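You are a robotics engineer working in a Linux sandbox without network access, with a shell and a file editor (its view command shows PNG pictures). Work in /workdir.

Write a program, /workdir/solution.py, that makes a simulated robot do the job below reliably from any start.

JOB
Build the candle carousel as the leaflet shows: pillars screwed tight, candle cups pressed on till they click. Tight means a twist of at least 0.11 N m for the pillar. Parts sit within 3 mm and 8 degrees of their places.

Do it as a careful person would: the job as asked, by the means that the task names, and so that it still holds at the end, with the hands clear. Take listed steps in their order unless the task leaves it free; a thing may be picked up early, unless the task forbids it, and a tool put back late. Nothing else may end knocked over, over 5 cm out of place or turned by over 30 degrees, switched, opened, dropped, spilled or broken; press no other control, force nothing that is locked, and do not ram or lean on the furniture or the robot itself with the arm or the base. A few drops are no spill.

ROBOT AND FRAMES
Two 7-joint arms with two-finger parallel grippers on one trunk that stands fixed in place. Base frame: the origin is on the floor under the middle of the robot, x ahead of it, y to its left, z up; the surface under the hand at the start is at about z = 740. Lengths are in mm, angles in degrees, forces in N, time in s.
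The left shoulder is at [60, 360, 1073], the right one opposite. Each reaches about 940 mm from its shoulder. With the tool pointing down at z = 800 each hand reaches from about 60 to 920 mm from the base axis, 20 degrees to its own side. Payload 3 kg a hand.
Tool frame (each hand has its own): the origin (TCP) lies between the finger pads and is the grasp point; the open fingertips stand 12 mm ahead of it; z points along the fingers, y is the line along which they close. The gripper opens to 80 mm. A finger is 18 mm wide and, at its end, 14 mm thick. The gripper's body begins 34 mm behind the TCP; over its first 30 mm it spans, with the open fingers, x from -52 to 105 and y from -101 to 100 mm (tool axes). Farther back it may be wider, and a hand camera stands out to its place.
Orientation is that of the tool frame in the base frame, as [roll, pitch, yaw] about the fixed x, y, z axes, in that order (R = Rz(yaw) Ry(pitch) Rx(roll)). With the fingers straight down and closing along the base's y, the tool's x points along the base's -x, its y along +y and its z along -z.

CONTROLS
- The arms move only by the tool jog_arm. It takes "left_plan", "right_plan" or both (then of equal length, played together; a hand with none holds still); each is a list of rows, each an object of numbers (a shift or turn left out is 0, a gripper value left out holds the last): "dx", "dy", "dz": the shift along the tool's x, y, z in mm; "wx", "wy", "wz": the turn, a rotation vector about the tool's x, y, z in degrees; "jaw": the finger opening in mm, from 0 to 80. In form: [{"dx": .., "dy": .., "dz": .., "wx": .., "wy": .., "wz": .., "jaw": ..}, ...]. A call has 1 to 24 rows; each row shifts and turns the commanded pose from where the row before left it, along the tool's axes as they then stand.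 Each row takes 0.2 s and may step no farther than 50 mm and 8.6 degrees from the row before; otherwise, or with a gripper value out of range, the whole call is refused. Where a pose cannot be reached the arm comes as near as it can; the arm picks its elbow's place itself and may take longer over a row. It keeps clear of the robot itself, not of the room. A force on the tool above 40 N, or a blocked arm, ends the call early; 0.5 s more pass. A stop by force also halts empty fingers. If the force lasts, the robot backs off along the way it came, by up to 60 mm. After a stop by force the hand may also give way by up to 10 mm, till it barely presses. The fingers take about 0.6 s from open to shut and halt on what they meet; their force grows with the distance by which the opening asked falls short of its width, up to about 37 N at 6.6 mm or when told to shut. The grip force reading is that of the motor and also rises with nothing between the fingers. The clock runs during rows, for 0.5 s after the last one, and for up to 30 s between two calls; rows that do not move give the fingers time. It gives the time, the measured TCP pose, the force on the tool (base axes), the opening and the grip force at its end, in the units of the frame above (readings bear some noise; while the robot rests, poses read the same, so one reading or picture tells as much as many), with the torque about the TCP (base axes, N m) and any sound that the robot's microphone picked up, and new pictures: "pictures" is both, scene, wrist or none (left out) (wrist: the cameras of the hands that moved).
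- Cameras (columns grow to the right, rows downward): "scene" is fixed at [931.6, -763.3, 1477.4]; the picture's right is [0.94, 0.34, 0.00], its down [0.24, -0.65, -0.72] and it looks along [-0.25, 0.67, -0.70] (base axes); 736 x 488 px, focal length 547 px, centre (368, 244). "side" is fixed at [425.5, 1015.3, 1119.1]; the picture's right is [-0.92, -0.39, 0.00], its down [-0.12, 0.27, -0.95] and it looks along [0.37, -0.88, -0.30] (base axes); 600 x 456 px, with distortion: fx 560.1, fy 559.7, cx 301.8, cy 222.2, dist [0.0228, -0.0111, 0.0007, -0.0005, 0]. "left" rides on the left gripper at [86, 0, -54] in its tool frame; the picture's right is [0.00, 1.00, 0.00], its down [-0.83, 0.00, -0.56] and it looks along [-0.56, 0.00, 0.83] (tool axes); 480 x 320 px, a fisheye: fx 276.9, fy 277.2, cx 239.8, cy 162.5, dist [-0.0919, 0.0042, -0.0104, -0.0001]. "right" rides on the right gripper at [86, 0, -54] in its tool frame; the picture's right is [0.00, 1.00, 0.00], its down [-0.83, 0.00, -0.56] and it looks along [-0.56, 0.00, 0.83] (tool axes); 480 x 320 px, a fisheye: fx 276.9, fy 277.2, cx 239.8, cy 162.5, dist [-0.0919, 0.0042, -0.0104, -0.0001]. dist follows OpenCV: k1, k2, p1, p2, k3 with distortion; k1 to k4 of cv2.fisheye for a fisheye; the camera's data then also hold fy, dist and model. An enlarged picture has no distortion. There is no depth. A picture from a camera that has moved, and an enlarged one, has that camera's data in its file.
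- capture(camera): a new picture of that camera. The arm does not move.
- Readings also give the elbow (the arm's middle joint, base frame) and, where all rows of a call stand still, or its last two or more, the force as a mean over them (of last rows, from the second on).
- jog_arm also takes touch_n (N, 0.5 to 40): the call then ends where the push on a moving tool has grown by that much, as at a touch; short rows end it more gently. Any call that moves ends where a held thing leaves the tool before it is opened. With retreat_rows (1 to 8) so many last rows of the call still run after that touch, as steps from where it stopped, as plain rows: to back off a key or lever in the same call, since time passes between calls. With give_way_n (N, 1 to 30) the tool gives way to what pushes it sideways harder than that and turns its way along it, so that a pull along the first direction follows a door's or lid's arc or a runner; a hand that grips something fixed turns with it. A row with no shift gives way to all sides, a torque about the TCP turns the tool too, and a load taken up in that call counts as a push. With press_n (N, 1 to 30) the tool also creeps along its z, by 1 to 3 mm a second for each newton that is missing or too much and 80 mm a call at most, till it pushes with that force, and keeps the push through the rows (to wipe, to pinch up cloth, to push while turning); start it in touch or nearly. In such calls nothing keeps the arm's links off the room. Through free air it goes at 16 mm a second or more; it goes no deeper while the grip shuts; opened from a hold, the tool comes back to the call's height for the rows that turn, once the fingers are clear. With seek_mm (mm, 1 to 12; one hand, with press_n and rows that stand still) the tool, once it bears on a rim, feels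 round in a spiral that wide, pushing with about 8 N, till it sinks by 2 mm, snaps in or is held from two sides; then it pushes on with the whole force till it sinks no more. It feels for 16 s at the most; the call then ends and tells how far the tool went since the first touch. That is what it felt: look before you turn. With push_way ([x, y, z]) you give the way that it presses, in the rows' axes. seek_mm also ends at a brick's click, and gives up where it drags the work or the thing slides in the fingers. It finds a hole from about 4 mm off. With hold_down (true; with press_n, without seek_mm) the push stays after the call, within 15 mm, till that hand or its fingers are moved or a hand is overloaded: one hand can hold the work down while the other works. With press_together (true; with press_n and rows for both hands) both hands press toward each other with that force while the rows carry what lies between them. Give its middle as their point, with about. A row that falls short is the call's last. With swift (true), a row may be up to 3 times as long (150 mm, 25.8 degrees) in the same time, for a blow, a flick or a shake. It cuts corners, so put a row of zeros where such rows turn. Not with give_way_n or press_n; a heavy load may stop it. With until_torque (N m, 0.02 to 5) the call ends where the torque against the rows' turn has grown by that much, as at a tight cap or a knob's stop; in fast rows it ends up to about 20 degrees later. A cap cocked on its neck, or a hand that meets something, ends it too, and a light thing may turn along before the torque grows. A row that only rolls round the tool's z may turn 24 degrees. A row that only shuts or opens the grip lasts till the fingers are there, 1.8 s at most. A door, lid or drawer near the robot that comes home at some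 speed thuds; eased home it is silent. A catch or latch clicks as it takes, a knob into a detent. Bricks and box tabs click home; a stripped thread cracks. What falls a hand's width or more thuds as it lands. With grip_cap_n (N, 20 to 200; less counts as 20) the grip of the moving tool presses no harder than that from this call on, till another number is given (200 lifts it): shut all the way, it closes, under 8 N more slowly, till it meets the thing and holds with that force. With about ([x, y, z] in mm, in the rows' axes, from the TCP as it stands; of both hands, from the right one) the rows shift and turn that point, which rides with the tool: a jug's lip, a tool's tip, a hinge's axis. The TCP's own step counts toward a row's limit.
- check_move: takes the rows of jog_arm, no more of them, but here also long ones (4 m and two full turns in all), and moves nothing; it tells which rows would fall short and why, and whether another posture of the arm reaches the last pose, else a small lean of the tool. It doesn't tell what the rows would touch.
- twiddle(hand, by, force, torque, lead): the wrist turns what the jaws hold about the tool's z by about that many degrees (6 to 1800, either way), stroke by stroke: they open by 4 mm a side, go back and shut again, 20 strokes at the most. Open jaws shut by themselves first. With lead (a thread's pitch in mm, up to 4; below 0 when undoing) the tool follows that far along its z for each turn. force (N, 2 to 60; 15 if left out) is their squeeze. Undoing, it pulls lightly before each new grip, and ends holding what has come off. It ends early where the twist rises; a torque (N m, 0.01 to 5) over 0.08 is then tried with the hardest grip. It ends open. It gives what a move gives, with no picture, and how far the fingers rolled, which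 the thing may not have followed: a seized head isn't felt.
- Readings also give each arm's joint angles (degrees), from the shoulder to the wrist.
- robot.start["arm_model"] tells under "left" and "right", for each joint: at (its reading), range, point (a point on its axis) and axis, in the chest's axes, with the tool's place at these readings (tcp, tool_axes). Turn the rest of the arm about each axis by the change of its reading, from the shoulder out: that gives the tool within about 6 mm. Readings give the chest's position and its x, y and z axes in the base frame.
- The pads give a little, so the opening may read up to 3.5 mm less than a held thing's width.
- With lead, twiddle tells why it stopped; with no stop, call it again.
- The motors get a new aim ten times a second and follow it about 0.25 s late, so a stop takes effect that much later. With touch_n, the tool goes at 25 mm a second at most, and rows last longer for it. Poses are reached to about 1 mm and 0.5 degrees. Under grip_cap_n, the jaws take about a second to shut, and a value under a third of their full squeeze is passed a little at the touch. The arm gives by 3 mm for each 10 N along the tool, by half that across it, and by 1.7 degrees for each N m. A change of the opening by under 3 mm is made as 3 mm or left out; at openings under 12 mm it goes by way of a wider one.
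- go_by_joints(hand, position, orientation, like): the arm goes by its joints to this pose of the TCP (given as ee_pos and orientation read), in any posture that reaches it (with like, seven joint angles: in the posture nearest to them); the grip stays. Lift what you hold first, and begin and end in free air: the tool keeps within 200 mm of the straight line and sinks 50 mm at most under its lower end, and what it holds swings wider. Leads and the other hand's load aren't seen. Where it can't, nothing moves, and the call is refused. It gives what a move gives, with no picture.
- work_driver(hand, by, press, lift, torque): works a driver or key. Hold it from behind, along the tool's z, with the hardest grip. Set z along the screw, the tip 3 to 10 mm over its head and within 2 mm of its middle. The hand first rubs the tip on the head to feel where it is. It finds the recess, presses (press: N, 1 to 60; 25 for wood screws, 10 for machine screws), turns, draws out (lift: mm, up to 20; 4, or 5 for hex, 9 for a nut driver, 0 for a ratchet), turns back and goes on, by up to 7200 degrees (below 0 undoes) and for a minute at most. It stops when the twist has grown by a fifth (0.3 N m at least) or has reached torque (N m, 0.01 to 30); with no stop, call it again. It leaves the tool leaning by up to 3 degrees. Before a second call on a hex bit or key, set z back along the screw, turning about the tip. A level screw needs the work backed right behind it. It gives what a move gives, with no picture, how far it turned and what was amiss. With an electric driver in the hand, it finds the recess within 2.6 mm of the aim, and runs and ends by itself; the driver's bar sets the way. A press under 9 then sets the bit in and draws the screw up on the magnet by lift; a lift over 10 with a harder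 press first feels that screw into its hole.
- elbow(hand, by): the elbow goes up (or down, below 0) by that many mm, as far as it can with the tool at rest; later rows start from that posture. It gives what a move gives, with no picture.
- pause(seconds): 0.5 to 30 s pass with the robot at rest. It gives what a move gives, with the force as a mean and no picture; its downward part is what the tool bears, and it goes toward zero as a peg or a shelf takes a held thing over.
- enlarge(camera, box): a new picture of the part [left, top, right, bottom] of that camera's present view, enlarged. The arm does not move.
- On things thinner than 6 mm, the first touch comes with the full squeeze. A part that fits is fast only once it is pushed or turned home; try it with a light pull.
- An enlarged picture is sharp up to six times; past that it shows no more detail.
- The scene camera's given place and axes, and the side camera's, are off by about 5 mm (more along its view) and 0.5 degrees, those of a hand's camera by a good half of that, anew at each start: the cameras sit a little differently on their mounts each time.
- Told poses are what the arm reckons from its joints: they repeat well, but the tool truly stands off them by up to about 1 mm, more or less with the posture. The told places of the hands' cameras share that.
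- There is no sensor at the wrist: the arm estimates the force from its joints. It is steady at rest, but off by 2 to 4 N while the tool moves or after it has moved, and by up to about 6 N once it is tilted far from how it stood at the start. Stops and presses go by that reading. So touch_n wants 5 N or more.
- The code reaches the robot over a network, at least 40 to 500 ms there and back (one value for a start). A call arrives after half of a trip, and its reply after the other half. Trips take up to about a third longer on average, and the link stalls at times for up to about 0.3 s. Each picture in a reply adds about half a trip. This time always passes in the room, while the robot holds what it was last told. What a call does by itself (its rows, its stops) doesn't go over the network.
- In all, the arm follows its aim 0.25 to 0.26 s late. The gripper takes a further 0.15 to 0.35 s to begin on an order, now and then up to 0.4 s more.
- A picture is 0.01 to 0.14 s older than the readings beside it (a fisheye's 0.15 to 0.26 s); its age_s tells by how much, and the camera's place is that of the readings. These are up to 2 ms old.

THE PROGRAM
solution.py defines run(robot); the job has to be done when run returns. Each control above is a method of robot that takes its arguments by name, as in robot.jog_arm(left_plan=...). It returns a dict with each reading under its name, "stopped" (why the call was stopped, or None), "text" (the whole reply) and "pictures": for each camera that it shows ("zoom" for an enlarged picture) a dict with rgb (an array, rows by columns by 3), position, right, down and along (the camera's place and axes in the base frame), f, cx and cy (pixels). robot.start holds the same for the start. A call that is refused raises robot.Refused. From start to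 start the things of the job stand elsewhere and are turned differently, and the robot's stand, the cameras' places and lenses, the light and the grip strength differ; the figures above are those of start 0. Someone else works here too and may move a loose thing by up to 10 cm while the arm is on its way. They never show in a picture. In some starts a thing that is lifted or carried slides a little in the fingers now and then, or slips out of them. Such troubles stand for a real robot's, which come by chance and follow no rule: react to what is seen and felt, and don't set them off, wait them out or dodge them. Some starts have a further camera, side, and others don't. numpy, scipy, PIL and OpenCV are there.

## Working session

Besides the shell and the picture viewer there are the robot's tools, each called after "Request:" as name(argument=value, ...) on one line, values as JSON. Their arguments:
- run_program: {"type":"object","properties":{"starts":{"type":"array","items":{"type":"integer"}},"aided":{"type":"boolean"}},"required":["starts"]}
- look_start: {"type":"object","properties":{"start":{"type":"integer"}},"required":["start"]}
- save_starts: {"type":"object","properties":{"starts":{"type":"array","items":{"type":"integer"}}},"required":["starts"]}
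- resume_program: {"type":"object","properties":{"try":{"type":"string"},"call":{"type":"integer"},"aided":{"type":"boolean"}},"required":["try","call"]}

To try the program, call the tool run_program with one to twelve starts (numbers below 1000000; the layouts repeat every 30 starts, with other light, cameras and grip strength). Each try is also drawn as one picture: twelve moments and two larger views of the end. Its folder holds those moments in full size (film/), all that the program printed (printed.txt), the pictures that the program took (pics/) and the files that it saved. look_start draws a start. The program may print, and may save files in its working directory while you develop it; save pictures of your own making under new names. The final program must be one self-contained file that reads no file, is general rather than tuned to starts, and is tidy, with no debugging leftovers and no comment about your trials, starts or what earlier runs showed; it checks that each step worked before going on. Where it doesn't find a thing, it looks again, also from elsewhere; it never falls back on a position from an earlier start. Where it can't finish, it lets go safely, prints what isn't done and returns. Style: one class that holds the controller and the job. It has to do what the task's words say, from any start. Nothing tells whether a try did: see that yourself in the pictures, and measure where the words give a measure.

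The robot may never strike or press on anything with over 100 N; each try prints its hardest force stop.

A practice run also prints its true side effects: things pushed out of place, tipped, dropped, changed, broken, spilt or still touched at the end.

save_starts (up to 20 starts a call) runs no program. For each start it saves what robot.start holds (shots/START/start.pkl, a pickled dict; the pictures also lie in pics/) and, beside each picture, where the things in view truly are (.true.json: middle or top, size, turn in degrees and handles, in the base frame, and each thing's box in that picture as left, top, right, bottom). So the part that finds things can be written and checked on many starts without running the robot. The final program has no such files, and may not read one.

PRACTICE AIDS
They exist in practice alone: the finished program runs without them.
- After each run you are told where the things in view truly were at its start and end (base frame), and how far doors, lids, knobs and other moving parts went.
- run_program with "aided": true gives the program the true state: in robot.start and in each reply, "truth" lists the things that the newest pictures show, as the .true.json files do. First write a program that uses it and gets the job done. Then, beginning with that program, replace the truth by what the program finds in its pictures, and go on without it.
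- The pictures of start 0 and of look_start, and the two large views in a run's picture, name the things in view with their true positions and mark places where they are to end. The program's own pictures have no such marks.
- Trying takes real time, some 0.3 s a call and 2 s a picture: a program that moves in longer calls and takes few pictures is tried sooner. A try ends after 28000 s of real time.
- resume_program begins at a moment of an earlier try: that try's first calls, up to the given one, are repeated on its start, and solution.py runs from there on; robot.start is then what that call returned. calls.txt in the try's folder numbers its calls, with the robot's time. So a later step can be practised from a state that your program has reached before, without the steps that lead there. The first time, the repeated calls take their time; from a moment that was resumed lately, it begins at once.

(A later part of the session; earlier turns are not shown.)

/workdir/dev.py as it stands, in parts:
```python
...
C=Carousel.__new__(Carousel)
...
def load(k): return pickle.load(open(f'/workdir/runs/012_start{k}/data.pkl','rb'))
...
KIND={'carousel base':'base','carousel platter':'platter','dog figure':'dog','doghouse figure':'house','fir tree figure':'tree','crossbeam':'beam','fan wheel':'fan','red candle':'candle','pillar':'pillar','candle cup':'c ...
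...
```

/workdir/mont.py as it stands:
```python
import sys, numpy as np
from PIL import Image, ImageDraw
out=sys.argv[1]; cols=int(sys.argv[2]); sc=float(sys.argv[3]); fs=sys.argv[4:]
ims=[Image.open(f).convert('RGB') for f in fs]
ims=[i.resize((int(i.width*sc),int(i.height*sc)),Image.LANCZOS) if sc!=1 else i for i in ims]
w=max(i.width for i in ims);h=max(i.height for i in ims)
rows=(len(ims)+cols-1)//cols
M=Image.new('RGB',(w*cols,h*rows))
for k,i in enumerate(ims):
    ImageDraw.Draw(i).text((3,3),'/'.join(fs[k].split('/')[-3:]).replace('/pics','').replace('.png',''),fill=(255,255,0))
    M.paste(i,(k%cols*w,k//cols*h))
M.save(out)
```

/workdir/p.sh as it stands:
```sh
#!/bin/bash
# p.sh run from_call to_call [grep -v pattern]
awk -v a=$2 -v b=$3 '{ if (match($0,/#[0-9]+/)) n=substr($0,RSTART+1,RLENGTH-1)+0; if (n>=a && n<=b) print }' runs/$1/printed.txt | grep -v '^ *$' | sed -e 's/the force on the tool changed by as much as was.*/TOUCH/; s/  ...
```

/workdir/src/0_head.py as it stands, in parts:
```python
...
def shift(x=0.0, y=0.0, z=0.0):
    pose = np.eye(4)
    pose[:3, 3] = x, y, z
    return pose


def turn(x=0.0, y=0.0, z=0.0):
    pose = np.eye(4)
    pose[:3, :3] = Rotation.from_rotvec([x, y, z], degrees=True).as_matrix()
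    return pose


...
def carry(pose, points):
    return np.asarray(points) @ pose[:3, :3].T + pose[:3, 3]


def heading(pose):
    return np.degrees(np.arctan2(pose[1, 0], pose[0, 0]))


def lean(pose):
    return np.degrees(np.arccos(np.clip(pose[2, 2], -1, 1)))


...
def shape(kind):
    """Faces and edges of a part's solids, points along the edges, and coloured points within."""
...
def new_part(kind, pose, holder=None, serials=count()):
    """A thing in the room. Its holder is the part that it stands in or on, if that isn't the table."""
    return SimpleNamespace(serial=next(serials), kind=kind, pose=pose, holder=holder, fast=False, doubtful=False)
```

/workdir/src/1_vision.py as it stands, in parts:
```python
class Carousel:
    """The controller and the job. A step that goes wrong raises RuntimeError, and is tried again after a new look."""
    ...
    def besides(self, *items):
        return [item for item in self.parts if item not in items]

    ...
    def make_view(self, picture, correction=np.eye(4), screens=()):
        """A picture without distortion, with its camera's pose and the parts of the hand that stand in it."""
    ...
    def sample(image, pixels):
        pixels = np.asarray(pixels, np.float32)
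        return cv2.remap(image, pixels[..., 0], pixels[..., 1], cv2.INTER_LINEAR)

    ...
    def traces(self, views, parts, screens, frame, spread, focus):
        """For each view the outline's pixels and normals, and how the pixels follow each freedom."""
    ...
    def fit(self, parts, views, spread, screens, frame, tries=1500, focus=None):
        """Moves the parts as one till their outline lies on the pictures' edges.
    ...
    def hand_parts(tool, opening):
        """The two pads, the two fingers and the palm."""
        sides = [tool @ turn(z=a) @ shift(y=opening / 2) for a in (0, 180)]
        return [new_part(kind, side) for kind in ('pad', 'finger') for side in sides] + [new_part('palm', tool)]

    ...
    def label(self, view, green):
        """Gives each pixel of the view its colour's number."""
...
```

```bash
cd /workdir; W=210 ./p.sh 021_start120 198 290 'held [WZ]\|glide' | head -70
```

```text
#198 t530 fit house Z q0.28 (858.8 -418.7 740.0 | 157.2 l0.0) d [-0.3 -0.1 0. ] err -0.2 -0.7 -0.5 yaw -0.8
#198 t530 fit house Z q0.28 (858.8 -418.6 740.0 | 157.2 l0.0) d [-0. 0. 0.] err -0.2 -0.6 -0.5 yaw -0.8
#198 t530 PICK platter left score 19.3 az 30 tilt -0 (659.6 -35.8 764.0 | 134.8 l0.0)
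#205 t560 fit platter W q0.47 (661.7 -33.4 764.0 | 134.2 l0.0) d [2.1 2.4 0. ] err 0.7 -1.4 0.0 yaw 1.2
#208 t567 HELD platter (650.2 -40.6 742.3 | 134.4 l4.9) d [-11.5 -7.3 -21.7] err -5.5 -4.1 -22.0 yaw 1.4
#208 t567 opening 7.5 33.8 joints [18.9, 41.5, 18.6, 83.2, -14.4, 57.8, -110.1]
#211 t578 release platter (659.6 -35.8 764.0 | -85.2 l0.0)
#215 t583 fit platter W q0.13 (660.9 -33.8 764.0 | -87.8 l0.0) d [1.3 2. 0. ] 
#215 t583 fit platter W q0.11 (659.9 -31.8 764.0 | -86.5 l0.0) d [-0.9 2. 0. ] 
#215 t583 PICK house right score 17.7 az -113 tilt -15 (858.8 -418.6 740.0 | 157.2 l0.0)
#221 t606 fit house W q0.56 (858.9 -418.4 740.0 | 157.6 l0.0) d [0.1 0.2 0. ] err -0.1 -0.4 -0.5 yaw -0.4
#225 t615 HELD house (858.3 -418.2 769.4 | 158.1 l0.0) d [-0.6 0.7 -0. ] err -0.7 -0.2 -0.1 yaw 0.1
#225 t615 opening 24.9 34.2 joints [-13.1, 69.4, 12.1, 51.1, 3.9, 56.7, -79.1]
#227 t622 HELD house (689.9 -520.2 764.9 | -119.4 l0.2) d [-0.4 -0.7 0. ] err -1.1 -1.2 -0.6 yaw 0.6
 #229 right {'touch_n': 6} [691.6, -519.0, 765.3] F [-1.0, -2.2, 1.5] Mz -0.08 w 24.9 row 9: TOUCH
#229 t629 touch -0.2 off [-0.1 -1.2] [ 0.8 -0.8] az -30
#229 t629 release house (690.8 -519.8 740.0 | -119.9 l0.0)
#232 t632 fit house Z q0.44 (690.5 -520.4 740.0 | -119.6 l0.0) d [-0.3 -0.5 0. ] err -0.5 -1.4 -25.5 yaw 0.4
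#232 t632 fit house Z q0.44 (690.6 -520.4 740.0 | -119.8 l0.0) d [ 0. -0. 0.] err -0.4 -1.4 -25.5 yaw 0.2
#232 t632 PICK house right score 13.0 az -120 tilt -36 (690.6 -520.4 740.0 | -119.8 l0.0)
#235 t640 fit house W q0.45 (691.0 -519.5 740.0 | -120.1 l0.0) d [0.5 0.8 0. ] err -1.0 -0.5 -0.5 yaw -0.1
#239 t649 HELD house (690.0 -519.4 770.4 | -120.2 l0.0) d [-0.9 -0.3 -0. ] err -1.0 -0.4 -0.1 yaw -0.2
#239 t649 opening 17.4 33.7 joints [-45.0, 45.1, 27.7, 105.7, 31.6, 33.3, -111.9]
#243 t660 !!!!! the tree is no longer where it was
#243 t660 ===== mishap cpu 126
Looking again, because the tree is no longer where it was.
#244 t660 HELD house (677.9 -59.2 850.4 | -86.6 l0.4) d [-0.8 0.8 -0. ] err -1.0 -0.4 -0.1 yaw -0.6
#247 t671 HELD house (615.3 -427.1 765.4 | -105.3 l0.1) d [ 0.4 -1. 0. ] err -1.7 -1.1 -0.1 yaw -0.3
 #249 right {'touch_n': 6} [615.8, -424.9, 764.6] F [-2.2, -0.9, 0.9] Mz 0.08 w 17.4 row 8: TOUCH
#249 t678 touch -0.0 off [ 0.3 -1.1] [ 0.4 -0. ] az -105
#249 t678 release house (615.4 -426.0 740.0 | -105.0 l0.0)
#251 t682 ===== work cpu 130
#263 t717 fit leaflet W q0.42 (896.0 -101.5 740.0 | -15.4 l0.0) d [ 0.6 -2.5 0. ] 
#263 t717 fit base W q0.26 (662.2 -33.7 740.0 | 9.2 l0.0) d [ 2.2 -0.7 0. ] err 0.2 -0.7 0.5 yaw 0.2
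#263 t717 fit fan W q0.47 (836.7 423.2 740.0 | 13.2 l0.0) d [ 0.2 -0.1 0. ] err -0.3 -2.8 0.0 yaw 0.2
#263 t717 fit rack W q0.31 (778.8 -312.4 740.0 | -94.0 l0.0) d [-0.7 -0.5 0. ] 
#263 t717 fit beam W q0.41 (650.7 416.7 740.0 | 67.1 l0.0) d [0.2 0.5 0. ] err 0.7 -0.3 0.0 yaw 0.1
#263 t717 fit cup W q0.26 (695.8 -230.9 740.0 | 0.0 l0.0) d [-1.6 -0.2 0. ] err -1.2 -0.9 0.0
#263 t717 fit cup W q0.30 (579.3 -254.3 740.0 | 0.3 l0.0) d [-0.7 -0. 0. ] err 0.3 -1.3 0.0
#263 t717 fit cup W q0.32 (619.4 -189.0 740.0 | -0.2 l0.0) d [-0.8 -0.4 0. ] err -0.6 -1.0 0.0
#263 t717 fit cup W q0.46 (641.2 -320.8 740.0 | 0.2 l0.0) d [ 0.1 -0.1 0. ] 
#263 t717 fit house W q0.38 (616.0 -426.1 740.0 | -104.7 l0.0) d [ 0.6 -0.1 0. ] err -1.0 -1.1 -0.5 yaw 0.3
#263 t717 fit house W q0.32 (615.7 -426.4 740.0 | 67.5 l0.0) d [ 0.7 -0.4 0. ] err -1.3 -1.4 -0.5 yaw 172.5
#263 t717 fit house W q0.09 (944.7 95.8 751.2 | -44.5 l87.0) d [-6.2 2.6 0. ] 
#263 t717 fit house W q0.11 (948.3 91.6 751.3 | 58.4 l91.0) d [0.9 2.8 0. ] 
#263 t717 fit house W q0.11 (945.0 96.0 751.2 | 135.3 l87.0) d [-5.8 2.8 0. ] 
#263 t717 fit house W q0.09 (944.4 96.8 751.3 | -134.8 l91.0) d [-6.4 3.6 0. ] 
#264 t717 fit house Z q0.44 (614.6 -426.2 740.0 | -105.9 l0.0) d [-1.5 -0.1 0. ] err -2.4 -1.2 -0.5 yaw -0.9
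#264 t717 fit house Z q0.44 (614.6 -426.1 740.0 | -106.0 l0.0) d [-0. 0. 0.] err -2.4 -1.1 -0.5 yaw -1.0
#264 t717 FOUND house (614.6 -426.1 740.0 | -106.0 l0.0) seen 0.37 err -2.4 -1.1 -0.5 yaw -1.0
#264 t717 fit dog W q0.28 (703.7 -365.8 740.0 | 31.6 l0.0) d [1.2 0. 0. ] err -0.5 -1.8 0.5 yaw -0.4
#264 t717 fit tree W q0.14 (668.5 2.4 771.0 | -176.1 l0.0) d [-8.7 4.4 0. ] err 7.5 -10.6 -4.0
#264 t717 fit tree W q0.19 (772.4 -190.0 740.0 | 0.1 l0.0) d [-4.6 2. 0. ] 
#264 t717 fit tree W q0.11 (952.4 94.7 753.0 | 133.4 l95.0) d [1.7 1.4 0. ] 
#264 t717 FOUND tree (668.5 2.4 771.0 | -176.1 l0.0) seen 0.26 err 7.5 -10.6 -4.0
#264 t717 ===== house cpu 153
#268 t751 fit house W q0.53 (616.2 -425.2 740.0 | -106.7 l0.0) d [1.6 1. 0. ] err -0.8 -0.2 -0.5 yaw -1.7
#271 t757 fit house W q0.47 (615.7 -425.2 740.0 | -104.9 l0.0) d [-0.5 0. 0. ] err -1.3 -0.2 -0.5 yaw 0.1
#272 t757 fit house Z q0.30 (615.7 -425.5 740.0 | 73.9 l0.0) d [ 0.1 -0.3 0. ] err -1.3 -0.5 -0.5 yaw 178.9
#272 t757 fit house Z q0.31 (615.7 -425.5 740.0 | 73.9 l0.0) d [-0. -0. 0.] err -1.3 -0.5 -0.5 yaw 178.9
#272 t757 PICK house right score 18.8 az -106 tilt 0 (615.7 -425.5 740.0 | 73.9 l0.0)
#275 t776 fit house W q0.55 (615.9 -425.1 740.0 | 75.0 l0.0) d [0.1 0.5 0. ] err -1.1 -0.1 -0.5 yaw -180.0
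#279 t785 HELD house (615.1 -425.8 769.9 | 74.0 l0.0) d [-0.2 -0.2 0. ] err -0.9 -0.8 -0.6 yaw 179.0
#279 t785 opening 17.4 34.0 joints [-17.3, 29.6, 9.7, 124.3, -11.0, 26.7, -74.2]
#282 t795 HELD house (615.6 -426.9 765.1 | -59.4 l0.2) d [ 0.8 -0.9 -0. ] err -0.5 -0.9 -0.4 yaw -179.4
 #284 right {'touch_n': 6} [615.0, -425.7, 765.0] F [-1.6, -1.1, 0.9] Mz 0.02 w 17.4 row 8: TOUCH
#284 t802 touch 0.1 off [ 0.6 -0.9] [ 0.8 -0.5] az 118
#284 t802 release house (615.8 -426.5 740.0 | -61.2 l0.0)
#287 t806 fit house Z q0.54 (616.2 -427.1 740.0 | -61.4 l0.0) d [ 0.4 -0.5 0. ] err 0.2 -1.1 -25.5 yaw 178.6
#287 t806 fit house Z q0.54 (616.2 -427.1 740.0 | -61.5 l0.0) d [-0. -0. 0.] err 0.2 -1.1 -25.5 yaw 178.5
```

```bash
cd /workdir; for k in 120 121 123 125 127 131 132 135 137 140 143 146; do echo "--- $k"; grep -E '!!!!!|===== [^mw]' runs/021_start$k/printed.txt | sed 's/ cpu [0-9]*//; s/===== //; s/the force on the tool changed.*/TOUCH/' | cut -c1-110 | awk '/!!!!!/{n++} n<=2{printf "%s | ", $0} END{print ""}' ; done
```

```text
--- 120
#21 t34 base | #37 t105 pillar | #74 t215 pillar | #111 t322 platter | #131 t372 tree | #191 t516 house | #243 t660 !!!!! the tree is no longer where it was | #264 t717 house | #301 t845 !!!!! the right hand was stopped on its way: stopped in row 3 (right hand): TOUCH | #321 t901 house | 
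--- 121
#21 t31 base | #54 t143 pillar | #95 t255 pillar | #153 t421 platter | #174 t467 tree | #219 t561 house | #276 t693 dog | #374 t873 !!!!! the dog does not go into its place | #395 t922 dog | #435 t1020 cup | #457 t1067 cup | #499 t1151 !!!!! the right hand was stopped on its way: stopped in row 2 (right hand): the force on the tool p | #517 t1201 cup | 
--- 123
#21 t38 base | #37 t116 pillar | #77 t242 pillar | #114 t358 platter | #135 t411 tree | #163 t494 !!!!! the right hand was stopped on its way: stopped in row 3 (right hand): TOUCH | #183 t551 tree | #197 t604 !!!!! the right hand was stopped on its way: stopped in row 3 (right hand): TOUCH | #215 t658 tree | 
--- 125
#21 t35 base | #37 t108 pillar | #78 t230 pillar | #115 t338 platter | #136 t388 tree | #229 t584 house | #296 t745 dog | #359 t901 cup | #379 t949 cup | #402 t1006 cup | #488 t1185 !!!!! the cup does not go into its place | #507 t1237 cup | #529 t1294 cup | #572 t1395 !!!!! the right hand was stopped on its way: stopped in row 2 (right hand): the force on the tool p | #590 t1447 cup | #612 t1502 candle | #631 t1546 candle | #650 t1589 candle | #671 t1637 candle | #691 t1684 beam | #729 t1776 fan | 
--- 127
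#22 t35 base | #94 t248 !!!!! the base cannot be brought within reach | #108 t286 base | #124 t330 pillar | #166 t449 pillar | #203 t554 platter | #224 t602 tree | #253 t681 !!!!! the right hand was stopped on its way: stopped in row 3 (right hand): TOUCH | #270 t730 tree | 
--- 131
#21 t32 base | #52 t144 pillar | #93 t262 pillar | #130 t365 platter | #134 t380 !!!!! the platter is no longer where it was | #148 t414 platter | #171 t477 tree | #221 t596 house | #277 t733 dog | #304 t810 !!!!! the tree is no longer where it was | 
--- 132
#21 t36 base | #36 t108 pillar | #95 t295 pillar | #131 t403 platter | #151 t455 tree | #177 t529 !!!!! the right hand was stopped on its way: stopped in row 4 (right hand): TOUCH | #196 t584 tree | #216 t644 !!!!! the tree sits badly in the fingers | #234 t701 tree | 
--- 135
#21 t35 base | #54 t161 pillar | #93 t283 pillar | #130 t395 platter | #152 t451 tree | #183 t544 !!!!! the right hand was stopped on its way: stopped in row 4 (right hand): TOUCH | #202 t602 tree | #218 t660 !!!!! the right hand does not reach its goal | #237 t717 tree | 
--- 137
#21 t34 base | #37 t107 pillar | #77 t227 pillar | #114 t336 platter | #135 t385 tree | #183 t498 house | #239 t647 dog | #278 t756 !!!!! the right hand was stopped on its way: stopped in row 4 (right hand): TOUCH | #298 t809 !!!!! the tree is not to be seen | 
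--- 140
#22 t40 base | #64 t187 !!!!! the base cannot be brought within reach | #77 t228 base | #77 t228 pillar | #117 t356 pillar | #155 t472 platter | #176 t526 tree | #193 t583 !!!!! the right hand was stopped on its way: stopped in row 13 (right hand): the arm was blocked (fo | #206 t624 tree | 
--- 143
#21 t32 base | #36 t98 pillar | #76 t210 pillar | #113 t310 platter | #134 t356 tree | #165 t416 house | #241 t599 dog | #292 t740 !!!!! the tree is no longer where it was | #308 t782 !!!!! the tree is not to be seen | 
--- 146
#21 t31 base | #37 t100 pillar | #105 t221 !!!!! the pillar does not go into its place | #123 t267 base | #123 t267 pillar | #190 t390 !!!!! the pillar does not go into its place | #208 t438 base | #208 t438 pillar | #248 t557 pillar | #285 t660 platter | #308 t711 tree | 
```

```bash
cd /workdir; grep -h -A14 'Traceback' runs/021_start1*/printed.txt | grep -v '^ *$' | grep -B2 -A12 '!!!!!' | cut -c1-170 | head -50
```

```text
#450 t1340 !!!!! Traceback (most recent call last):
  File "solution.py", line 1474, in work
    try: return super().work()
                ~~~~~~~~~~~~^^
  File "solution.py", line 1379, in work
    self.mount(*self.empty_seats()[0])
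    ~~~~~~~~~~^^^^^^^^^^^^^^^^^^^^^^^^
  File "solution.py", line 1469, in mount
    def mount(s,kind,*a): s.snapshot(kind); return super().mount(kind,*a)
                                                   ~~~~~~~~~~~~~^^^^^^^^^
  File "solution.py", line 1333, in mount
    seat = self.fetch(items, holder, seat)
  File "solution.py", line 1117, in fetch
--
                 ~~~^^^^^^^^^^^^^^^^^^^^^^^^^^^^^^^^^^^^^^^^^^^^^^^^^^^^^^^^^^^^^^^^^^^^^^^^^^^^^^^^^
--
#462 t1389 !!!!! Traceback (most recent call last):
  File "solution.py", line 1474, in work
    try: return super().work()
                ~~~~~~~~~~~~^^
  File "solution.py", line 1379, in work
    self.mount(*self.empty_seats()[0])
    ~~~~~~~~~~^^^^^^^^^^^^^^^^^^^^^^^^
  File "solution.py", line 1469, in mount
    def mount(s,kind,*a): s.snapshot(kind); return super().mount(kind,*a)
                                                   ~~~~~~~~~~~~~^^^^^^^^^
  File "solution.py", line 1333, in mount
    seat = self.fetch(items, holder, seat)
  File "solution.py", line 1117, in fetch
```

```bash
cd /workdir; W=200 ./p.sh 021_start146 37 125 'held [WZ]\|glide' | head -60
```

```text
#37 t100 fit base W q0.37 (660.0 20.0 740.0 | 10.0 l0.0) d [ 0. -0. 0.] err -1.0 -0.0 0.5 yaw -2.0
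#37 t100 fit base W F q0.32 (660.0 20.2 740.0 | 6.7 l0.0) d [0. 0.2 0. ] err -1.0 0.2 0.5 yaw -5.3
#37 t100 ===== pillar cpu 44
#37 t100 PICK pillar right score 19.3 az -126 tilt 0 (817.6 -250.8 748.0 | -110.7 l0.0)
#44 t120 fit pillar W q0.52 (820.5 -252.6 748.0 | -110.7 l0.0) d [ 3. -1.8 0. ] err 0.5 0.4 0.5
#48 t128 HELD pillar (820.1 -252.7 761.0 | -110.7 l0.1) d [ -0.2 0.1 -16.2] err 0.2 0.4 0.5
#48 t128 opening 17.7 38.5 joints [5.1, 52.2, 4.6, 64.8, -4.1, 63.2, -44.5]
#50 t134 fit base W q0.40 (661.5 20.8 740.0 | 6.7 l0.0) d [1.4 0.7 0. ] err 0.5 0.8 0.5 yaw -5.3
#50 t134 HELD pillar (729.4 29.4 806.8 | -83.4 l0.2) d [0.3 0.3 0. ] err 0.3 1.1 0.3
#52 t138 HELD pillar (730.7 30.0 793.8 | -83.4 l0.2) d [-0.5 -0.2 0. ] 
#52 t138 fit base Z F q0.14 (661.0 22.3 740.0 | 6.7 l0.0) d [-0.4 1.5 0. ] err 0.0 2.3 0.5 yaw -5.3
 #54 right {'touch_n': 6} [730.5, 31.3, 906.0] F [-0.1, 1.8, 0.0] Mz 0.19 w 17.7 row 5: TOUCH
#54 t142 touch 12.4 off [-1.6 0.6] [-0.9 0.9] az -98
 #55 right {'press_n': 6} [730.7, 31.6, 905.9] F [-1.0, 1.3, 5.6] Mz 0.19 w 17.7
#55 t144 PROUD pillar 6 [12.3 -0.7 1.4]
#58 t147 fit base W q0.42 (661.5 20.7 740.0 | 6.7 l0.0) d [ 0. -0.2 0. ] err 0.5 0.7 0.5 yaw -5.3
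#58 t147 HELD pillar (730.9 31.5 794.1 | -83.4 l0.1) d [ 0.3 -0.1 -0. ] err 0.8 1.3 0.6
#60 t151 HELD pillar (731.1 27.8 793.9 | -82.9 l0.3) d [-0.4 -0.4 0. ] 
#60 t151 fit base Z F q0.00 (661.5 20.7 740.0 | 6.7 l0.0) d [0. 0. 0.] err 0.5 0.7 0.5 yaw -5.3
 #62 right {'touch_n': 6} [732.5, 30.4, 906.2] F [0.0, -0.7, 0.2] Mz 0.12 w 17.7 row 5: TOUCH
#62 t155 touch 12.6 off [-0.5 -1.4] [-0.2 -1.1] az -98
 #63 right {'press_n': 6} [732.7, 30.9, 906.1] F [-1.3, -0.8, 6.2] Mz 0.1 w 17.7
#63 t157 PROUD pillar 6 [12.5 0.2 -0.8]
#66 t160 fit base W q0.39 (661.5 20.6 740.0 | 6.7 l0.0) d [-0. -0.1 0. ] err 0.5 0.6 0.5 yaw -5.3
#66 t160 HELD pillar (732.3 30.3 794.5 | -82.9 l0.3) d [0.5 0.8 0. ] err 0.6 1.6 0.0
#68 t163 HELD pillar (731.9 27.3 794.1 | -83.4 l0.4) d [-0.9 -1.2 0. ] 
#68 t163 fit base Z F q0.00 (661.5 20.6 740.0 | 6.7 l0.0) d [0. 0. 0.] err 0.5 0.6 0.5 yaw -5.3
 #70 right {'touch_n': 6} [731.7, 28.4, 906.1] F [0.6, 1.0, -0.8] Mz 0.18 w 17.7 row 5: TOUCH
#70 t167 touch 12.5 off [ 0.1 -0.2] [ 0.4 -0.3] az -98
 #71 right {'press_n': 6} [732.1, 28.9, 905.9] F [-0.6, 0.3, 5.4] Mz 0.19 w 17.7
#71 t169 PROUD pillar 6 [12.3 0.9 0.4]
#74 t172 fit base W q0.42 (661.5 20.5 740.0 | 6.7 l0.0) d [ 0. -0.1 0. ] err 0.5 0.5 0.5 yaw -5.3
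#74 t172 HELD pillar (734.1 28.4 793.7 | -83.4 l0.5) d [0.8 1. 0. ] err 1.5 1.4 0.2
#76 t175 HELD pillar (731.5 27.2 794.2 | -83.4 l0.2) d [-1.1 -2. -0. ] 
#76 t175 fit base Z F q0.00 (661.5 20.5 740.0 | 6.7 l0.0) d [0. 0. 0.] err 0.5 0.5 0.5 yaw -5.3
 #78 right {'touch_n': 6} [734.3, 30.2, 905.8] F [-2.2, 1.0, 0.5] Mz -0.02 w 17.7 row 5: TOUCH
#78 t179 touch 12.2 off [ 0.5 -0.2] [0.3 0.2] az -98
 #79 right {'press_n': 6} [734.7, 30.4, 905.7] F [-3.0, 0.5, 5.2] Mz -0.02 w 17.7
#79 t181 PROUD pillar 6 [12.1 0.7 0.4]
#82 t184 fit base W q0.39 (661.6 20.7 740.0 | 6.7 l0.0) d [0.1 0.2 0. ] err 0.6 0.7 0.5 yaw -5.3
#82 t184 HELD pillar (735.3 31.1 794.1 | -83.4 l0.1) d [1.2 2.3 0. ] err 1.3 1.9 -0.4
#84 t187 HELD pillar (730.3 25.5 794.1 | -83.4 l0.3) d [-1.5 -2.7 0. ] 
#84 t187 fit base Z F q0.00 (661.6 20.7 740.0 | 6.7 l0.0) d [0. 0. 0.] err 0.6 0.7 0.5 yaw -5.3
 #86 right {'touch_n': 6} [732.5, 31.6, 906.1] F [-0.2, 0.8, -0.6] Mz 0.11 w 17.7 row 5: TOUCH
#86 t191 touch 12.5 off [-0.8 -0.6] [ 0.2 -0.5] az -98
 #87 right {'press_n': 6} [733.1, 32.3, 905.9] F [-0.9, 0.0, 6.1] Mz 0.11 w 17.7
#87 t193 PROUD pillar 6 [12.3 0.6 0.2]
#90 t196 fit base W q0.41 (661.4 20.6 740.0 | 6.7 l0.0) d [-0.2 -0.1 0. ] err 0.4 0.6 0.5 yaw -5.3
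#90 t196 HELD pillar (730.9 27.5 794.2 | -83.4 l2.5) d [-0.1 -1.9 0.1] err 0.6 0.6 0.6
#92 t200 HELD pillar (731.4 29.2 794.3 | -82.9 l0.1) d [-0.1 0.2 0. ] 
#92 t200 fit base Z F q0.17 (661.8 22.0 740.0 | 6.7 l0.0) d [0.4 1.4 0. ] err 0.8 2.0 0.5 yaw -5.3
 #94 right {'touch_n': 6} [733.8, 31.8, 905.6] F [0.7, -0.9, 0.4] Mz 0.12 w 17.7 row 5: TOUCH
#94 t204 touch 12.0 off [0.2 0.2] [0.4 0.1] az -98
 #95 right {'press_n': 6} [734.1, 32.0, 905.6] F [0.2, -1.3, 5.8] Mz 0.11 w 17.7
#95 t206 PROUD pillar 6 [12. 0.7 0.3]
#98 t209 fit base W q0.44 (661.7 20.8 740.0 | 6.7 l0.0) d [0.3 0.1 0. ] err 0.7 0.8 0.5 yaw -5.3
#98 t209 HELD pillar (733.9 32.9 794.2 | -82.9 l0.1) d [ 0.3 -0.6 0. ] err 1.1 0.9 0.7
#100 t212 HELD pillar (730.9 29.9 794.1 | -83.4 l0.1) d [-0.8 0.3 0. ] 
#100 t212 fit base Z F q0.24 (659.4 22.2 740.0 | 6.7 l0.0) d [-2.3 1.5 0. ] err -1.6 2.2 0.5 yaw -5.3
 #102 right {'touch_n': 6} [730.4, 27.3, 905.8] F [1.1, -0.2, 0.7] Mz 0.08 w 17.7 row 5: TOUCH
```

```bash
cd /workdir; ls runs/021_start146 | head -30; cd runs/021_start146; python3 ../../mont.py ../../pics/m1.png 3 1 ov_0037_base.jpg ov_0052_base.jpg ov_0060_pillar.jpg; cd ../..; W=200 ./p.sh 021_start146 21 37 'held [WZ]\|glide' | tail -22
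```

```text
calls.txt
film
film.png
log.pkl
ov_0016_base.jpg
ov_0016_beam.jpg
ov_0016_cup.jpg
ov_0016_dog.jpg
ov_0016_fan.jpg
ov_0016_house.jpg
ov_0016_leaflet.jpg
ov_0016_platter.jpg
ov_0016_rack.jpg
ov_0016_tree.jpg
ov_0017_base.jpg
ov_0018_platter.jpg
ov_0019_fan.jpg
ov_0020_house.jpg
ov_0021_dog.jpg
ov_0027_base.jpg
ov_0030_base.jpg
ov_0037_base.jpg
ov_0044_pillar.jpg
ov_0048_pillar.jpg
ov_0050_base.jpg
ov_0050_pillar.jpg
ov_0052_base.jpg
ov_0052_pillar.jpg
ov_0058_base.jpg
ov_0058_pillar.jpg
#21 t31 fit dog Z q0.45 (568.1 -246.2 740.0 | 146.1 l0.0) d [-0.4 0.8 0. ] err -2.5 1.9 0.5 yaw 2.1
#21 t31 fit dog Z q0.45 (568.1 -246.2 740.0 | 146.1 l0.0) d [-0. -0. 0.] err -2.6 1.9 0.5 yaw 2.1
#21 t31 FOUND dog (568.1 -246.2 740.0 | 146.1 l0.0) seen 0.62 err -2.6 1.9 0.5 yaw 2.1
#21 t31 ===== base cpu 37
#21 t31 PICK base left score 19.4 az 152 tilt 0 (718.6 140.0 740.0 | 92.2 l0.0)
#27 t79 fit base W q0.24 (719.3 139.7 740.0 | 92.2 l0.0) d [ 0.7 -0.3 0. ] err 0.3 0.7 0.5 yaw 0.2
#30 t85 HELD base (719.4 139.6 740.0 | 92.2 l0.0) d [ 0.1 -0.2 0. ] err 0.4 0.6 0.5 yaw 0.2
#30 t85 opening 7.6 39.3 joints [26.8, 49.3, -9.7, 89.9, 11.0, 41.4, -15.6]
 #33 left {'touch_n': 6} [660.5, 19.0, 778.4] F [-0.6, 1.0, -3.0] Mz 0.03 w 7.6 row 9: TOUCH
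#33 t95 touch 0.1 off [ 0.4 -0.4] [ 0.7 -0.4] az 70
#33 t95 release base (660.0 20.0 740.0 | 10.0 l0.0)
#37 t100 fit base W q0.37 (660.0 20.0 740.0 | 10.0 l0.0) d [ 0. -0. 0.] err -1.0 -0.0 0.5 yaw -2.0
#37 t100 fit base W F q0.32 (660.0 20.2 740.0 | 6.7 l0.0) d [0. 0.2 0. ] err -1.0 0.2 0.5 yaw -5.3
#37 t100 ===== pillar cpu 44
#37 t100 PICK pillar right score 19.3 az -126 tilt 0 (817.6 -250.8 748.0 | -110.7 l0.0)
```

View /workdir/pics/m1.png

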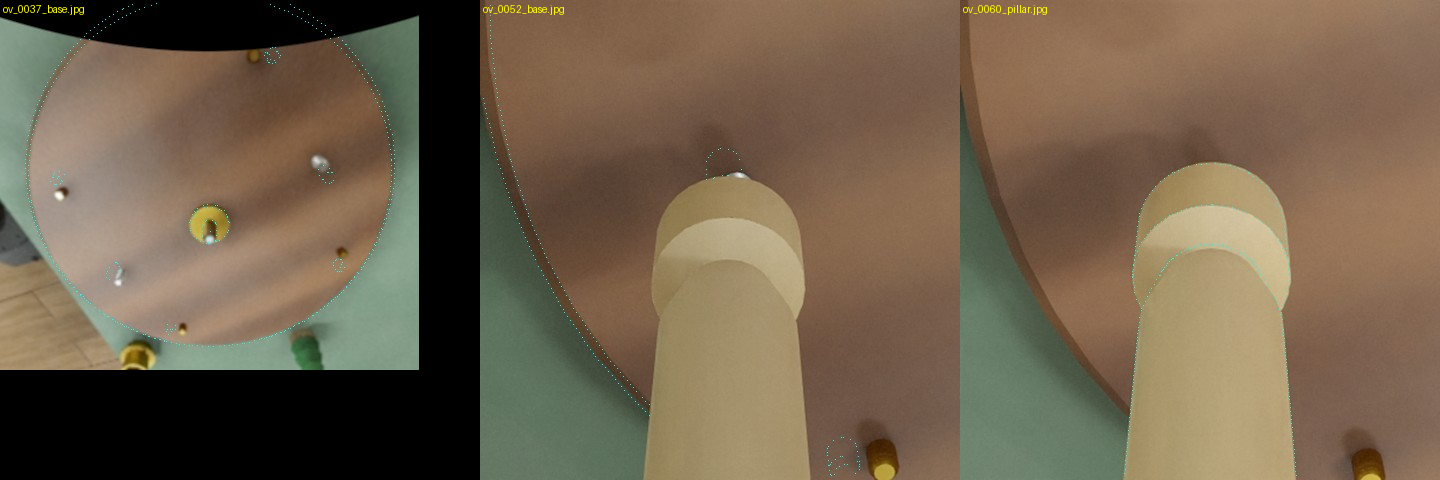

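```bash
cd /workdir; cat > lg.py <<'EOF'
from dev import *
import json,zlib,os,sys
from PIL import Image
def pics(run): return sorted(glob.glob(f'/workdir/runs/{run}/pics/*.png'),key=lambda f:int(os.path.basename(f).split('_')[0]))
def loadpic(f):
    j=dict(json.load(open(f[:-4]+'.json'))); j['rgb']=np.array(Image.open(f).convert('RGB')); return j
def log(run): return pickle.load(open(f'/workdir/runs/{run}/log.pkl','rb'))
def state(run,call):
    c=Carousel.__new__(Carousel); c.__dict__.update(pickle.loads(zlib.decompress(log(run)['states'][call]))); return c
class Run:
    def __init__(s,name):
        s.name=name; G=log(name); s.L=G['log']; s.S=G['states']
        calls=[int(l.split()[0]) for l in open(f'/workdir/runs/{name}/calls.txt') if l.split()[-1] in('capture','enlarge')]
        fs=[f for f in pics(name) if not os.path.basename(f).startswith('000')]
        s.file=dict(zip(calls[-len(fs):] if len(fs)<len(calls) else calls,fs)); s.cache={}
        s.last=pickle.loads(zlib.decompress(s.S[max(s.S)]))
    def view(s,tag,label=False):
        if tag['call'] not in s.cache:
            if len(s.cache)>8: s.cache.clear()
            s.cache[tag['call']]=C.make_view(loadpic(s.file[tag['call']]),tag['corr'],C.hand_parts(tag['tool'],tag['opening']))
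        v=s.cache[tag['call']]; v.tag=tag
        if label and not hasattr(v,'labels'): C.label(v,s.last['greens'][tag['hand']])
        return v
    def parts(s,e):
        P={t[0]:SimpleNamespace(serial=t[0],kind=t[1],pose=t[2].copy(),holder=t[3],fast=len(t)>4 and t[4],doubtful=False) for t in e['parts']}
        for p in P.values(): p.holder=P.get(p.holder) if p.holder is not None else None
        return P
    def kind(s,e): return [t[1] for t in e['parts'] if t[0]==e['item']][0]
    def find(s,call,kind): return [e for e in s.L if e['views'][-1]['call']==call and s.kind(e)==kind]
    def ctl(s,e,label=False,cls=None):
        c=(cls or Carousel).__new__(cls or Carousel); c.__dict__.update(s.last); P=s.parts(e); c.parts=list(P.values())
        tag=e['views'][-1]; c.active=tag['hand']; c.held=P.get(e['held']); c.tool=lambda h:tag['tool']; c.reading={c.active+'_opening':tag['opening']}
        if c.held: c.grasp=np.linalg.inv(c.held.pose)@tag['tool']
        return c,P[e['item']],[s.view(t,label) for t in e['views']]
def fmt(T): return '(%.1f %.1f %.1f | %.1f l%.1f)'%(*T[:3,3],heading(T),lean(T))
def true_of(e,kind,T):
    L=[t for t in e['truth'] if KIND.get(t['name'])==kind]
    m=carry(T,shape(kind).middle)
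    return min(L,key=lambda t:np.linalg.norm(t['centre']-m)) if L else None
RUNS21=[f'021_start{k}' for k in (120,121,123,125,127,131,132,135,137,140,143,146)]
EOF
cat > t13.py <<'EOF'
from lg import *
R=Run('021_start146'); e=R.find(37,'base')[-1]; c,b,V=R.ctl(e)
o=b.pose
for a in np.arange(-6,7,1.):
    t=new_part('base',o@turn(z=a)); F=shift(*o[:3,3])
    tr=c.traces(V,[t],c.besides(b),F,np.array([1,1,0,0,0,6.]),lambda p:p[:,2]>20.5); v,px,n,f=tr[0]
    g=c.sample(cv2.GaussianBlur(v.grain,(0,0),.8),px[None])[0]; sc=(g*np.c_[n[:,0]**2-n[:,1]**2,2*n.prod(1)]).sum()
    q=c.fit([t],V,(1,1,0,0,0,6),c.besides(b),F,0,lambda p:p[:,2]>20.5)
    print(a,len(px),'%.1f'%sc,'q %.2f'%q,fmt(t.pose))
EOF
python3 t13.py; grep -h 'fit base W F' runs/021_start1*/printed.txt | grep yaw | awk '{print $NF}' | sort -n | tr '\n' ' '
```

```text
-6.0 109 34.5 q 0.29 (660.1 20.2 740.0 | 4.3 l0.0)
-5.0 110 33.8 q 0.30 (660.0 20.2 740.0 | 5.7 l0.0)
-4.0 115 31.8 q 0.32 (660.0 20.2 740.0 | 7.0 l0.0)
-3.0 116 35.2 q 0.28 (660.1 20.2 740.0 | 8.4 l0.0)
-2.0 117 36.4 q 0.29 (660.0 20.1 740.0 | 8.5 l0.0)
-1.0 115 30.3 q 0.29 (660.0 20.2 740.0 | 9.4 l0.0)
0.0 115 22.9 q 0.31 (660.0 20.2 740.0 | 9.5 l0.0)
1.0 116 25.6 q 0.30 (660.0 20.2 740.0 | 10.7 l0.0)
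2.0 111 34.4 q 0.32 (660.0 20.1 740.0 | 12.3 l0.0)
3.0 110 31.0 q 0.31 (660.0 20.1 740.0 | 12.8 l0.0)
4.0 113 23.5 q 0.30 (660.0 20.2 740.0 | 13.6 l0.0)
5.0 114 22.8 q 0.28 (660.0 20.2 740.0 | 15.3 l0.0)
6.0 119 30.3 q 0.31 (660.0 20.2 740.0 | 15.5 l0.0)
```

```bash
cd /workdir; echo W F; grep -h 'fit base  *W F' runs/021_start1*/printed.txt | grep yaw | awk '{print $NF}' | sort -n | tr '\n' ' '; echo; echo Z F survey; for k in runs/021_start1*; do grep -h 'FOUND base' $k/printed.txt | awk '{printf "%s ", $NF}'; done; echo; for k in 121 132; do W=150 ./p.sh 021_start$k 21 153 'held [WZ]\|glide\|twiddle\|HELD\|right {' | grep -E 'base|PROUD|=====' | cut -c1-130 | tail -32; done
```

```text
W F
-89.8 -5.3 -1.1 -1.0 -0.9 -0.8 -0.6 -0.5 -0.5 -0.5 -0.4 -0.2 -0.2 -0.1 -0.1 -0.1 -0.0 0.1 0.1 0.1 0.1 0.2 0.2 0.2 0.2 0.2 0.2 0.3 0.3 0.4 0.4 0.4 0.4 0.6 0.6 0.6 0.8 0.9 0.9 0.9 1.0 1.1 86.7 
Z F survey
-1.2 0.5 0.2 -0.1 87.1 0.4 0.1 0.9 0.2 0.3 0.2 0.2 
#21 t31 ===== base cpu 36
#37 t103 PICK base left score 18.3 az 145 tilt -10 (788.1 1.5 740.0 | 85.5 l0.0)
#44 t123 fit base W q0.43 (790.3 3.6 740.0 | 85.5 l0.0) d [2.2 2.1 0. ] err 0.3 -0.4 0.5 yaw 0.5
#50 t137 release base (672.0 -90.0 740.0 | 10.0 l0.0)
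#54 t143 fit base W q0.44 (672.2 -90.6 740.0 | 10.0 l0.0) d [ 0.2 -0.6 0. ] err -0.8 -1.6 0.5 yaw -3.0
#54 t143 fit base W F q0.43 (672.0 -90.4 740.0 | 13.9 l0.0) d [-0.2 0.1 0. ] err -1.0 -1.4 0.5 yaw 0.9
#54 t143 ===== pillar cpu 54
#67 t177 fit base W q0.45 (672.2 -88.3 740.0 | 13.9 l0.0) d [0.2 2.1 0. ] err -0.8 0.7 0.5 yaw 0.9
#69 t180 fit base Z F q0.57 (671.8 -89.0 740.0 | 13.9 l0.0) d [-0.3 -0.7 0. ] err -1.2 -0.0 0.5 yaw 0.9
#73 t188 PROUD pillar 6 [ 3. -0.1 1. ]
#95 t255 fit base W q0.48 (671.0 -84.3 740.0 | 11.2 l0.0) d [-0.7 3.7 0. ] err -1.0 0.7 0.5 yaw 0.2
#95 t255 fit base W q0.48 (671.0 -84.3 740.0 | 11.2 l0.0) d [-0. 0. 0.] err -1.0 0.7 0.5 yaw 0.2
#95 t255 fit base W F q0.50 (671.0 -84.4 740.0 | 11.2 l0.0) d [-0. -0. 0.] err -1.0 0.6 0.5 yaw 0.2
#95 t255 ===== pillar cpu 62
#104 t275 fit base W q0.36 (671.1 -83.8 740.0 | 11.2 l0.0) d [0.1 0.6 0. ] err -0.9 1.2 0.5 yaw 0.2
#106 t279 fit base Z F q0.68 (672.6 -83.8 740.0 | 11.2 l0.0) d [ 1.5 -0.1 0. ] err 0.6 1.2 0.5 yaw 0.2
#110 t286 PROUD pillar 6 [3.3 0.8 0.2]
#153 t421 fit base W q0.37 (672.1 -108.4 740.0 | -10.0 l0.0) d [ -1.3 -24.9 0. ] err -0.9 1.6 0.5 yaw 0.0
#153 t421 fit base W q0.37 (672.1 -108.5 740.0 | -10.0 l0.0) d [ 0. -0. 0.] err -0.9 1.5 0.5 yaw 0.0
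#153 t421 fit base W F q0.32 (673.1 -108.5 740.0 | -9.7 l0.0) d [ 0.9 -0.1 0. ] err 0.1 1.5 0.5 yaw 0.3
#153 t421 ===== platter cpu 70
#21 t36 ===== base cpu 35
#21 t36 PICK base right score 19.3 az -74 tilt 0 (771.5 -85.6 740.0 | 91.1 l0.0)
#26 t84 fit base W q0.36 (774.8 -84.0 740.0 | 91.1 l0.0) d [3.2 1.6 0. ] err -0.2 3.0 0.5 yaw 0.1
#32 t101 release base (684.0 -80.0 740.0 | 10.0 l0.0)
#36 t108 fit base W q0.43 (683.7 -79.1 740.0 | 10.0 l0.0) d [-0.3 0.9 0. ] err 0.7 1.9 0.5 yaw -4.0
#36 t108 fit base W F q0.31 (683.6 -79.3 740.0 | 14.6 l0.0) d [-0.1 -0.2 0. ] err 0.6 1.7 0.5 yaw 0.6
#36 t108 ===== pillar cpu 43
#46 t137 fit base W q0.45 (682.8 -78.3 740.0 | 14.6 l0.0) d [-0.8 1. 0. ] err -0.2 2.7 0.5 yaw 0.6
#48 t141 fit base Z F q0.60 (682.0 -78.6 740.0 | 14.6 l0.0) d [-0.8 -0.2 0. ] err -1.0 2.4 0.5 yaw 0.6
#52 t149 PROUD pillar 6 [ 2.8 0.6 -0.1]
#95 t295 fit base W q0.39 (684.0 -45.7 740.0 | -9.4 l0.0) d [ 1.3 32.9 0. ] err -0.0 3.3 0.5 yaw 0.6
#95 t295 fit base W q0.39 (684.1 -45.6 740.0 | -9.4 l0.0) d [0.2 0.1 0. ] err 0.1 3.4 0.5 yaw 0.6
#95 t295 fit base W F q0.40 (683.6 -45.5 740.0 | -9.6 l0.0) d [-0.5 0.1 0. ] err -0.4 3.5 0.5 yaw 0.4
#95 t295 ===== pillar cpu 52
#104 t320 fit base W q0.42 (683.3 -44.3 740.0 | -9.6 l0.0) d [-0.3 1.3 0. ] err -0.7 4.7 0.5 yaw 0.4
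#106 t324 fit base Z F q0.58 (684.3 -45.1 740.0 | -9.6 l0.0) d [ 1. -0.9 0. ] err 0.3 3.9 0.5 yaw 0.4
#110 t332 PROUD pillar 6 [ 3. -0.2 -0.5]
#131 t403 fit base W q0.43 (683.6 -45.3 740.0 | -10.2 l0.0) d [-0.5 0.3 0. ] err 0.6 3.7 0.5 yaw 0.8
#131 t403 fit base W q0.42 (683.6 -45.3 740.0 | -10.2 l0.0) d [0. 0. 0.] err 0.6 3.7 0.5 yaw 0.8
#131 t403 fit base W F q0.43 (683.8 -45.5 740.0 | -10.1 l0.0) d [ 0.2 -0.1 0. ] err 0.8 3.5 0.5 yaw 0.9
#131 t403 ===== platter cpu 60
#141 t435 fit base W q0.31 (682.0 -48.5 740.0 | -10.1 l0.0) d [-1.8 -3. 0. ] err -1.0 0.5 0.5 yaw 0.9
#147 t450 PROUD platter 6 [0. 1. 0.3]
#151 t455 fit base W q0.31 (681.9 -48.6 740.0 | -10.9 l0.0) d [-0.1 -0.1 0. ] err -1.1 0.4 0.5 yaw 0.1
#151 t455 ===== tree cpu 67
```

```bash
cd /workdir; W=260 ./p.sh 021_start132 52 95 'held [WZ]\|glide\|fit' | sed 's/ (base axes)//; s/The fingers rolled/rolled/' | head -40; grep -c twiddle runs/021_start1*/printed.txt | tr '\n' ' '
```

```text
 #52 right {'press_n': 6} [751.7, -61.1, 879.6] F [-1.1, -2.0, 5.6] Mz 0.19 w 19.1
#52 t149 PROUD pillar 6 [ 2.8 0.6 -0.1]
 #65 twiddle [750.1, -60.6, 881.1] fingers rolled: 110.0 strokes: 3 stopped: the twist at the wrist rose to the torque asked for
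 #70 right {'press_n': 9} [752.0, -60.2, 880.5] F [1.3, 0.4, 6.8] Mz 0.29 w 18.3
 #71 twiddle [751.4, -60.0, 880.7] fingers rolled: 8.0 strokes: 1
 #72 twiddle [751.3, -60.0, 880.7] fingers rolled: 1.0 strokes: 2 stopped: the twist at the wrist rose to the torque asked for
 #77 right {'press_n': 9} [752.0, -60.3, 880.5] F [-2.2, -1.9, 9.6] Mz 0.25 w 18.7
 #78 twiddle [751.2, -60.7, 880.4] fingers rolled: 8.0 strokes: 1
 #79 twiddle [751.0, -60.3, 880.5] fingers rolled: 2.0 strokes: 2 stopped: the twist at the wrist rose to the torque asked for
 #84 right {'press_n': 9} [752.1, -60.8, 880.6] F [1.0, 0.0, 8.1] Mz 0.22 w 18.7
 #85 twiddle [752.2, -60.4, 880.5] fingers rolled: 8.0 strokes: 1
 #86 twiddle [752.3, -60.6, 880.6] fingers rolled: 2.0 strokes: 2 stopped: the twist at the wrist rose to the torque asked for
 #91 right {'press_n': 9} [751.6, -59.9, 880.2] F [-0.7, 1.1, 8.2] Mz 0.34 w 18.7
 #92 twiddle [751.0, -60.6, 880.1] fingers rolled: 0.0 strokes: 2 stopped: the twist at the wrist rose to the torque asked for
#95 t295 ===== pillar cpu 52
#95 t295 PICK pillar right score 19.4 az -139 tilt 0 (736.7 -466.6 748.0 | -94.2 l0.0)
runs/021_start120/printed.txt:4 runs/021_start121/printed.txt:10 runs/021_start123/printed.txt:4 runs/021_start125/printed.txt:4 runs/021_start127/printed.txt:4 runs/021_start131/printed.txt:4 runs/021_start132/printed.txt:10 runs/021_start135/printed.txt:4 runs/021_start137/printed.txt:4 runs/021_start140/printed.txt:4 runs/021_start143/printed.txt:4 runs/021_start146/printed.txt:4 
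```

```bash
cd /workdir; W=170 ./p.sh 021_start121 276 374 'held W\|glide\|right {' | grep -E 'PICK|PROUD|tint|platter Z|dog held Z F|release' | cut -c1-140
```

```text
#283 t707 PICK platter right score 19.3 az -167 tilt -0 (673.3 -111.1 764.0 | -107.0 l0.0)
#291 t739 release platter (673.3 -111.1 764.0 | -7.0 l0.0)
#295 t744 PICK dog right score 13.3 az -149 tilt -30 (670.1 -554.0 740.0 | -58.9 l0.0)
#307 t775 fit platter Z q0.26 (673.5 -110.2 764.0 | -8.5 l0.0) d [ 0.2 -1.6 0. ] err -0.5 -0.2 -0.0 yaw -0.5
#307 t775 fit dog held Z F q0.31 (670.0 -139.2 798.2 | -10.8 l0.4) d [ 0.2 0.4 -0.1] err 2.0 5.6 -53.3 yaw -3.8
#307 t775 tint -0.82
#307 t775 fit platter Z F q0.28 (674.2 -107.9 762.6 | -8.5 l0.0) d [ 0.7 2.3 -1.4] err 0.2 2.1 -1.4 yaw -0.5
#311 t782 PROUD dog 6 [1.5 1.2 0.6]
#312 t782 tint -0.82
#317 t790 fit platter Z q0.26 (673.1 -109.9 764.0 | -7.4 l0.0) d [0.6 1.8 0. ] err 0.1 0.1 -0.0 yaw -0.4
#317 t790 fit dog held Z F q0.34 (668.5 -142.1 798.8 | -8.6 l0.2) d [ 0. 1. -0.3] err -0.5 3.5 0.3 yaw -4.6
#317 t790 tint -0.82
#317 t790 fit platter Z F q0.22 (673.2 -110.2 762.3 | -7.4 l0.0) d [ 0.1 -0.3 -1.7] err 0.2 -0.2 -1.7 yaw -0.4
#321 t797 PROUD dog 6 [2.2 0.9 0.5]
#322 t797 tint -0.81
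#327 t804 fit platter Z q0.26 (673.3 -110.6 764.0 | -6.9 l0.0) d [ 0.3 -0.7 -0. ] err 0.3 -0.6 -0.0 yaw 0.1
#327 t804 fit dog held Z F q0.35 (668.6 -142.3 798.9 | -6.2 l0.2) d [-0.1 0.8 -0.3] err 0.5 7.4 0.4 yaw -5.2
#327 t804 tint -0.79
#327 t804 fit platter Z F q0.24 (672.4 -111.0 762.3 | -6.9 l0.0) d [-0.9 -0.4 -1.7] err -0.6 -1.0 -1.7 yaw 0.1
#331 t812 PROUD dog 6 [2.6 0.3 0.2]
#332 t812 tint -0.83
#337 t819 fit platter Z q0.26 (673.7 -110.3 764.0 | -6.8 l0.0) d [0.4 0.3 0. ] err 0.7 -0.3 -0.0 yaw 1.2
#337 t819 fit dog held Z F q0.38 (669.3 -144.1 798.8 | -4.9 l0.2) d [-0.1 0.7 -0.3] err 2.2 9.8 0.3 yaw -4.9
#337 t819 tint -0.80
#337 t819 fit platter Z F q0.31 (673.2 -107.5 762.5 | -6.8 l0.0) d [-0.5 2.7 -1.5] err 0.2 2.5 -1.5 yaw 1.2
#341 t826 PROUD dog 6 [ 1.5 0.1 -0. ]
#342 t826 tint -0.81
#347 t833 fit platter Z q0.24 (673.5 -110.7 764.0 | -8.5 l0.0) d [-0.2 -0.3 0. ] err 0.5 -0.7 -0.0 yaw -0.5
#347 t833 fit dog held Z F q0.38 (669.8 -144.1 798.9 | -6.6 l0.1) d [-0.1 0.8 -0.3] err 0.8 5.7 -1.6 yaw -5.6
#347 t833 tint -0.80
#347 t833 fit platter Z F q0.30 (674.0 -108.0 762.3 | -8.5 l0.0) d [ 0.5 2.7 -1.7] err 1.0 2.0 -1.7 yaw -0.5
#351 t841 PROUD dog 6 [1.7 0.5 0.2]
#352 t841 tint -0.84
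#357 t848 fit platter Z q0.26 (673.3 -110.1 764.0 | -8.3 l0.0) d [-0.3 0.4 0. ] err 0.3 -0.1 -0.0 yaw -0.3
#357 t848 fit dog held Z F q0.39 (669.0 -141.7 798.4 | -9.9 l0.0) d [-0. 0.5 -0.2] err 2.0 6.9 -1.1 yaw -7.9
#357 t848 tint -0.79
#357 t848 fit platter Z F q0.29 (673.8 -107.7 762.6 | -8.3 l0.0) d [ 0.5 2.4 -1.4] err 0.8 2.3 -1.4 yaw -0.3
#361 t856 PROUD dog 6 [ 0.9 0.8 -0. ]
#362 t856 tint -0.81
#367 t863 fit platter Z q0.25 (673.4 -110.6 764.0 | -8.2 l0.0) d [ 0.2 -0.4 0. ] err 0.4 -0.6 -0.0 yaw -1.2
#367 t863 fit dog held Z F q0.36 (668.8 -144.0 798.7 | -7.9 l0.0) d [-0.1 0.4 -0.2] err -0.2 4.7 -1.8 yaw -7.9
#367 t863 tint -0.79
#367 t863 fit platter Z F q0.31 (673.9 -107.9 762.4 | -8.2 l0.0) d [ 0.5 2.7 -1.6] err 0.9 2.1 -1.6 yaw -1.2
#371 t870 PROUD dog 6 [ 1.4 1.2 -0.2]
#372 t870 tint -0.82
```

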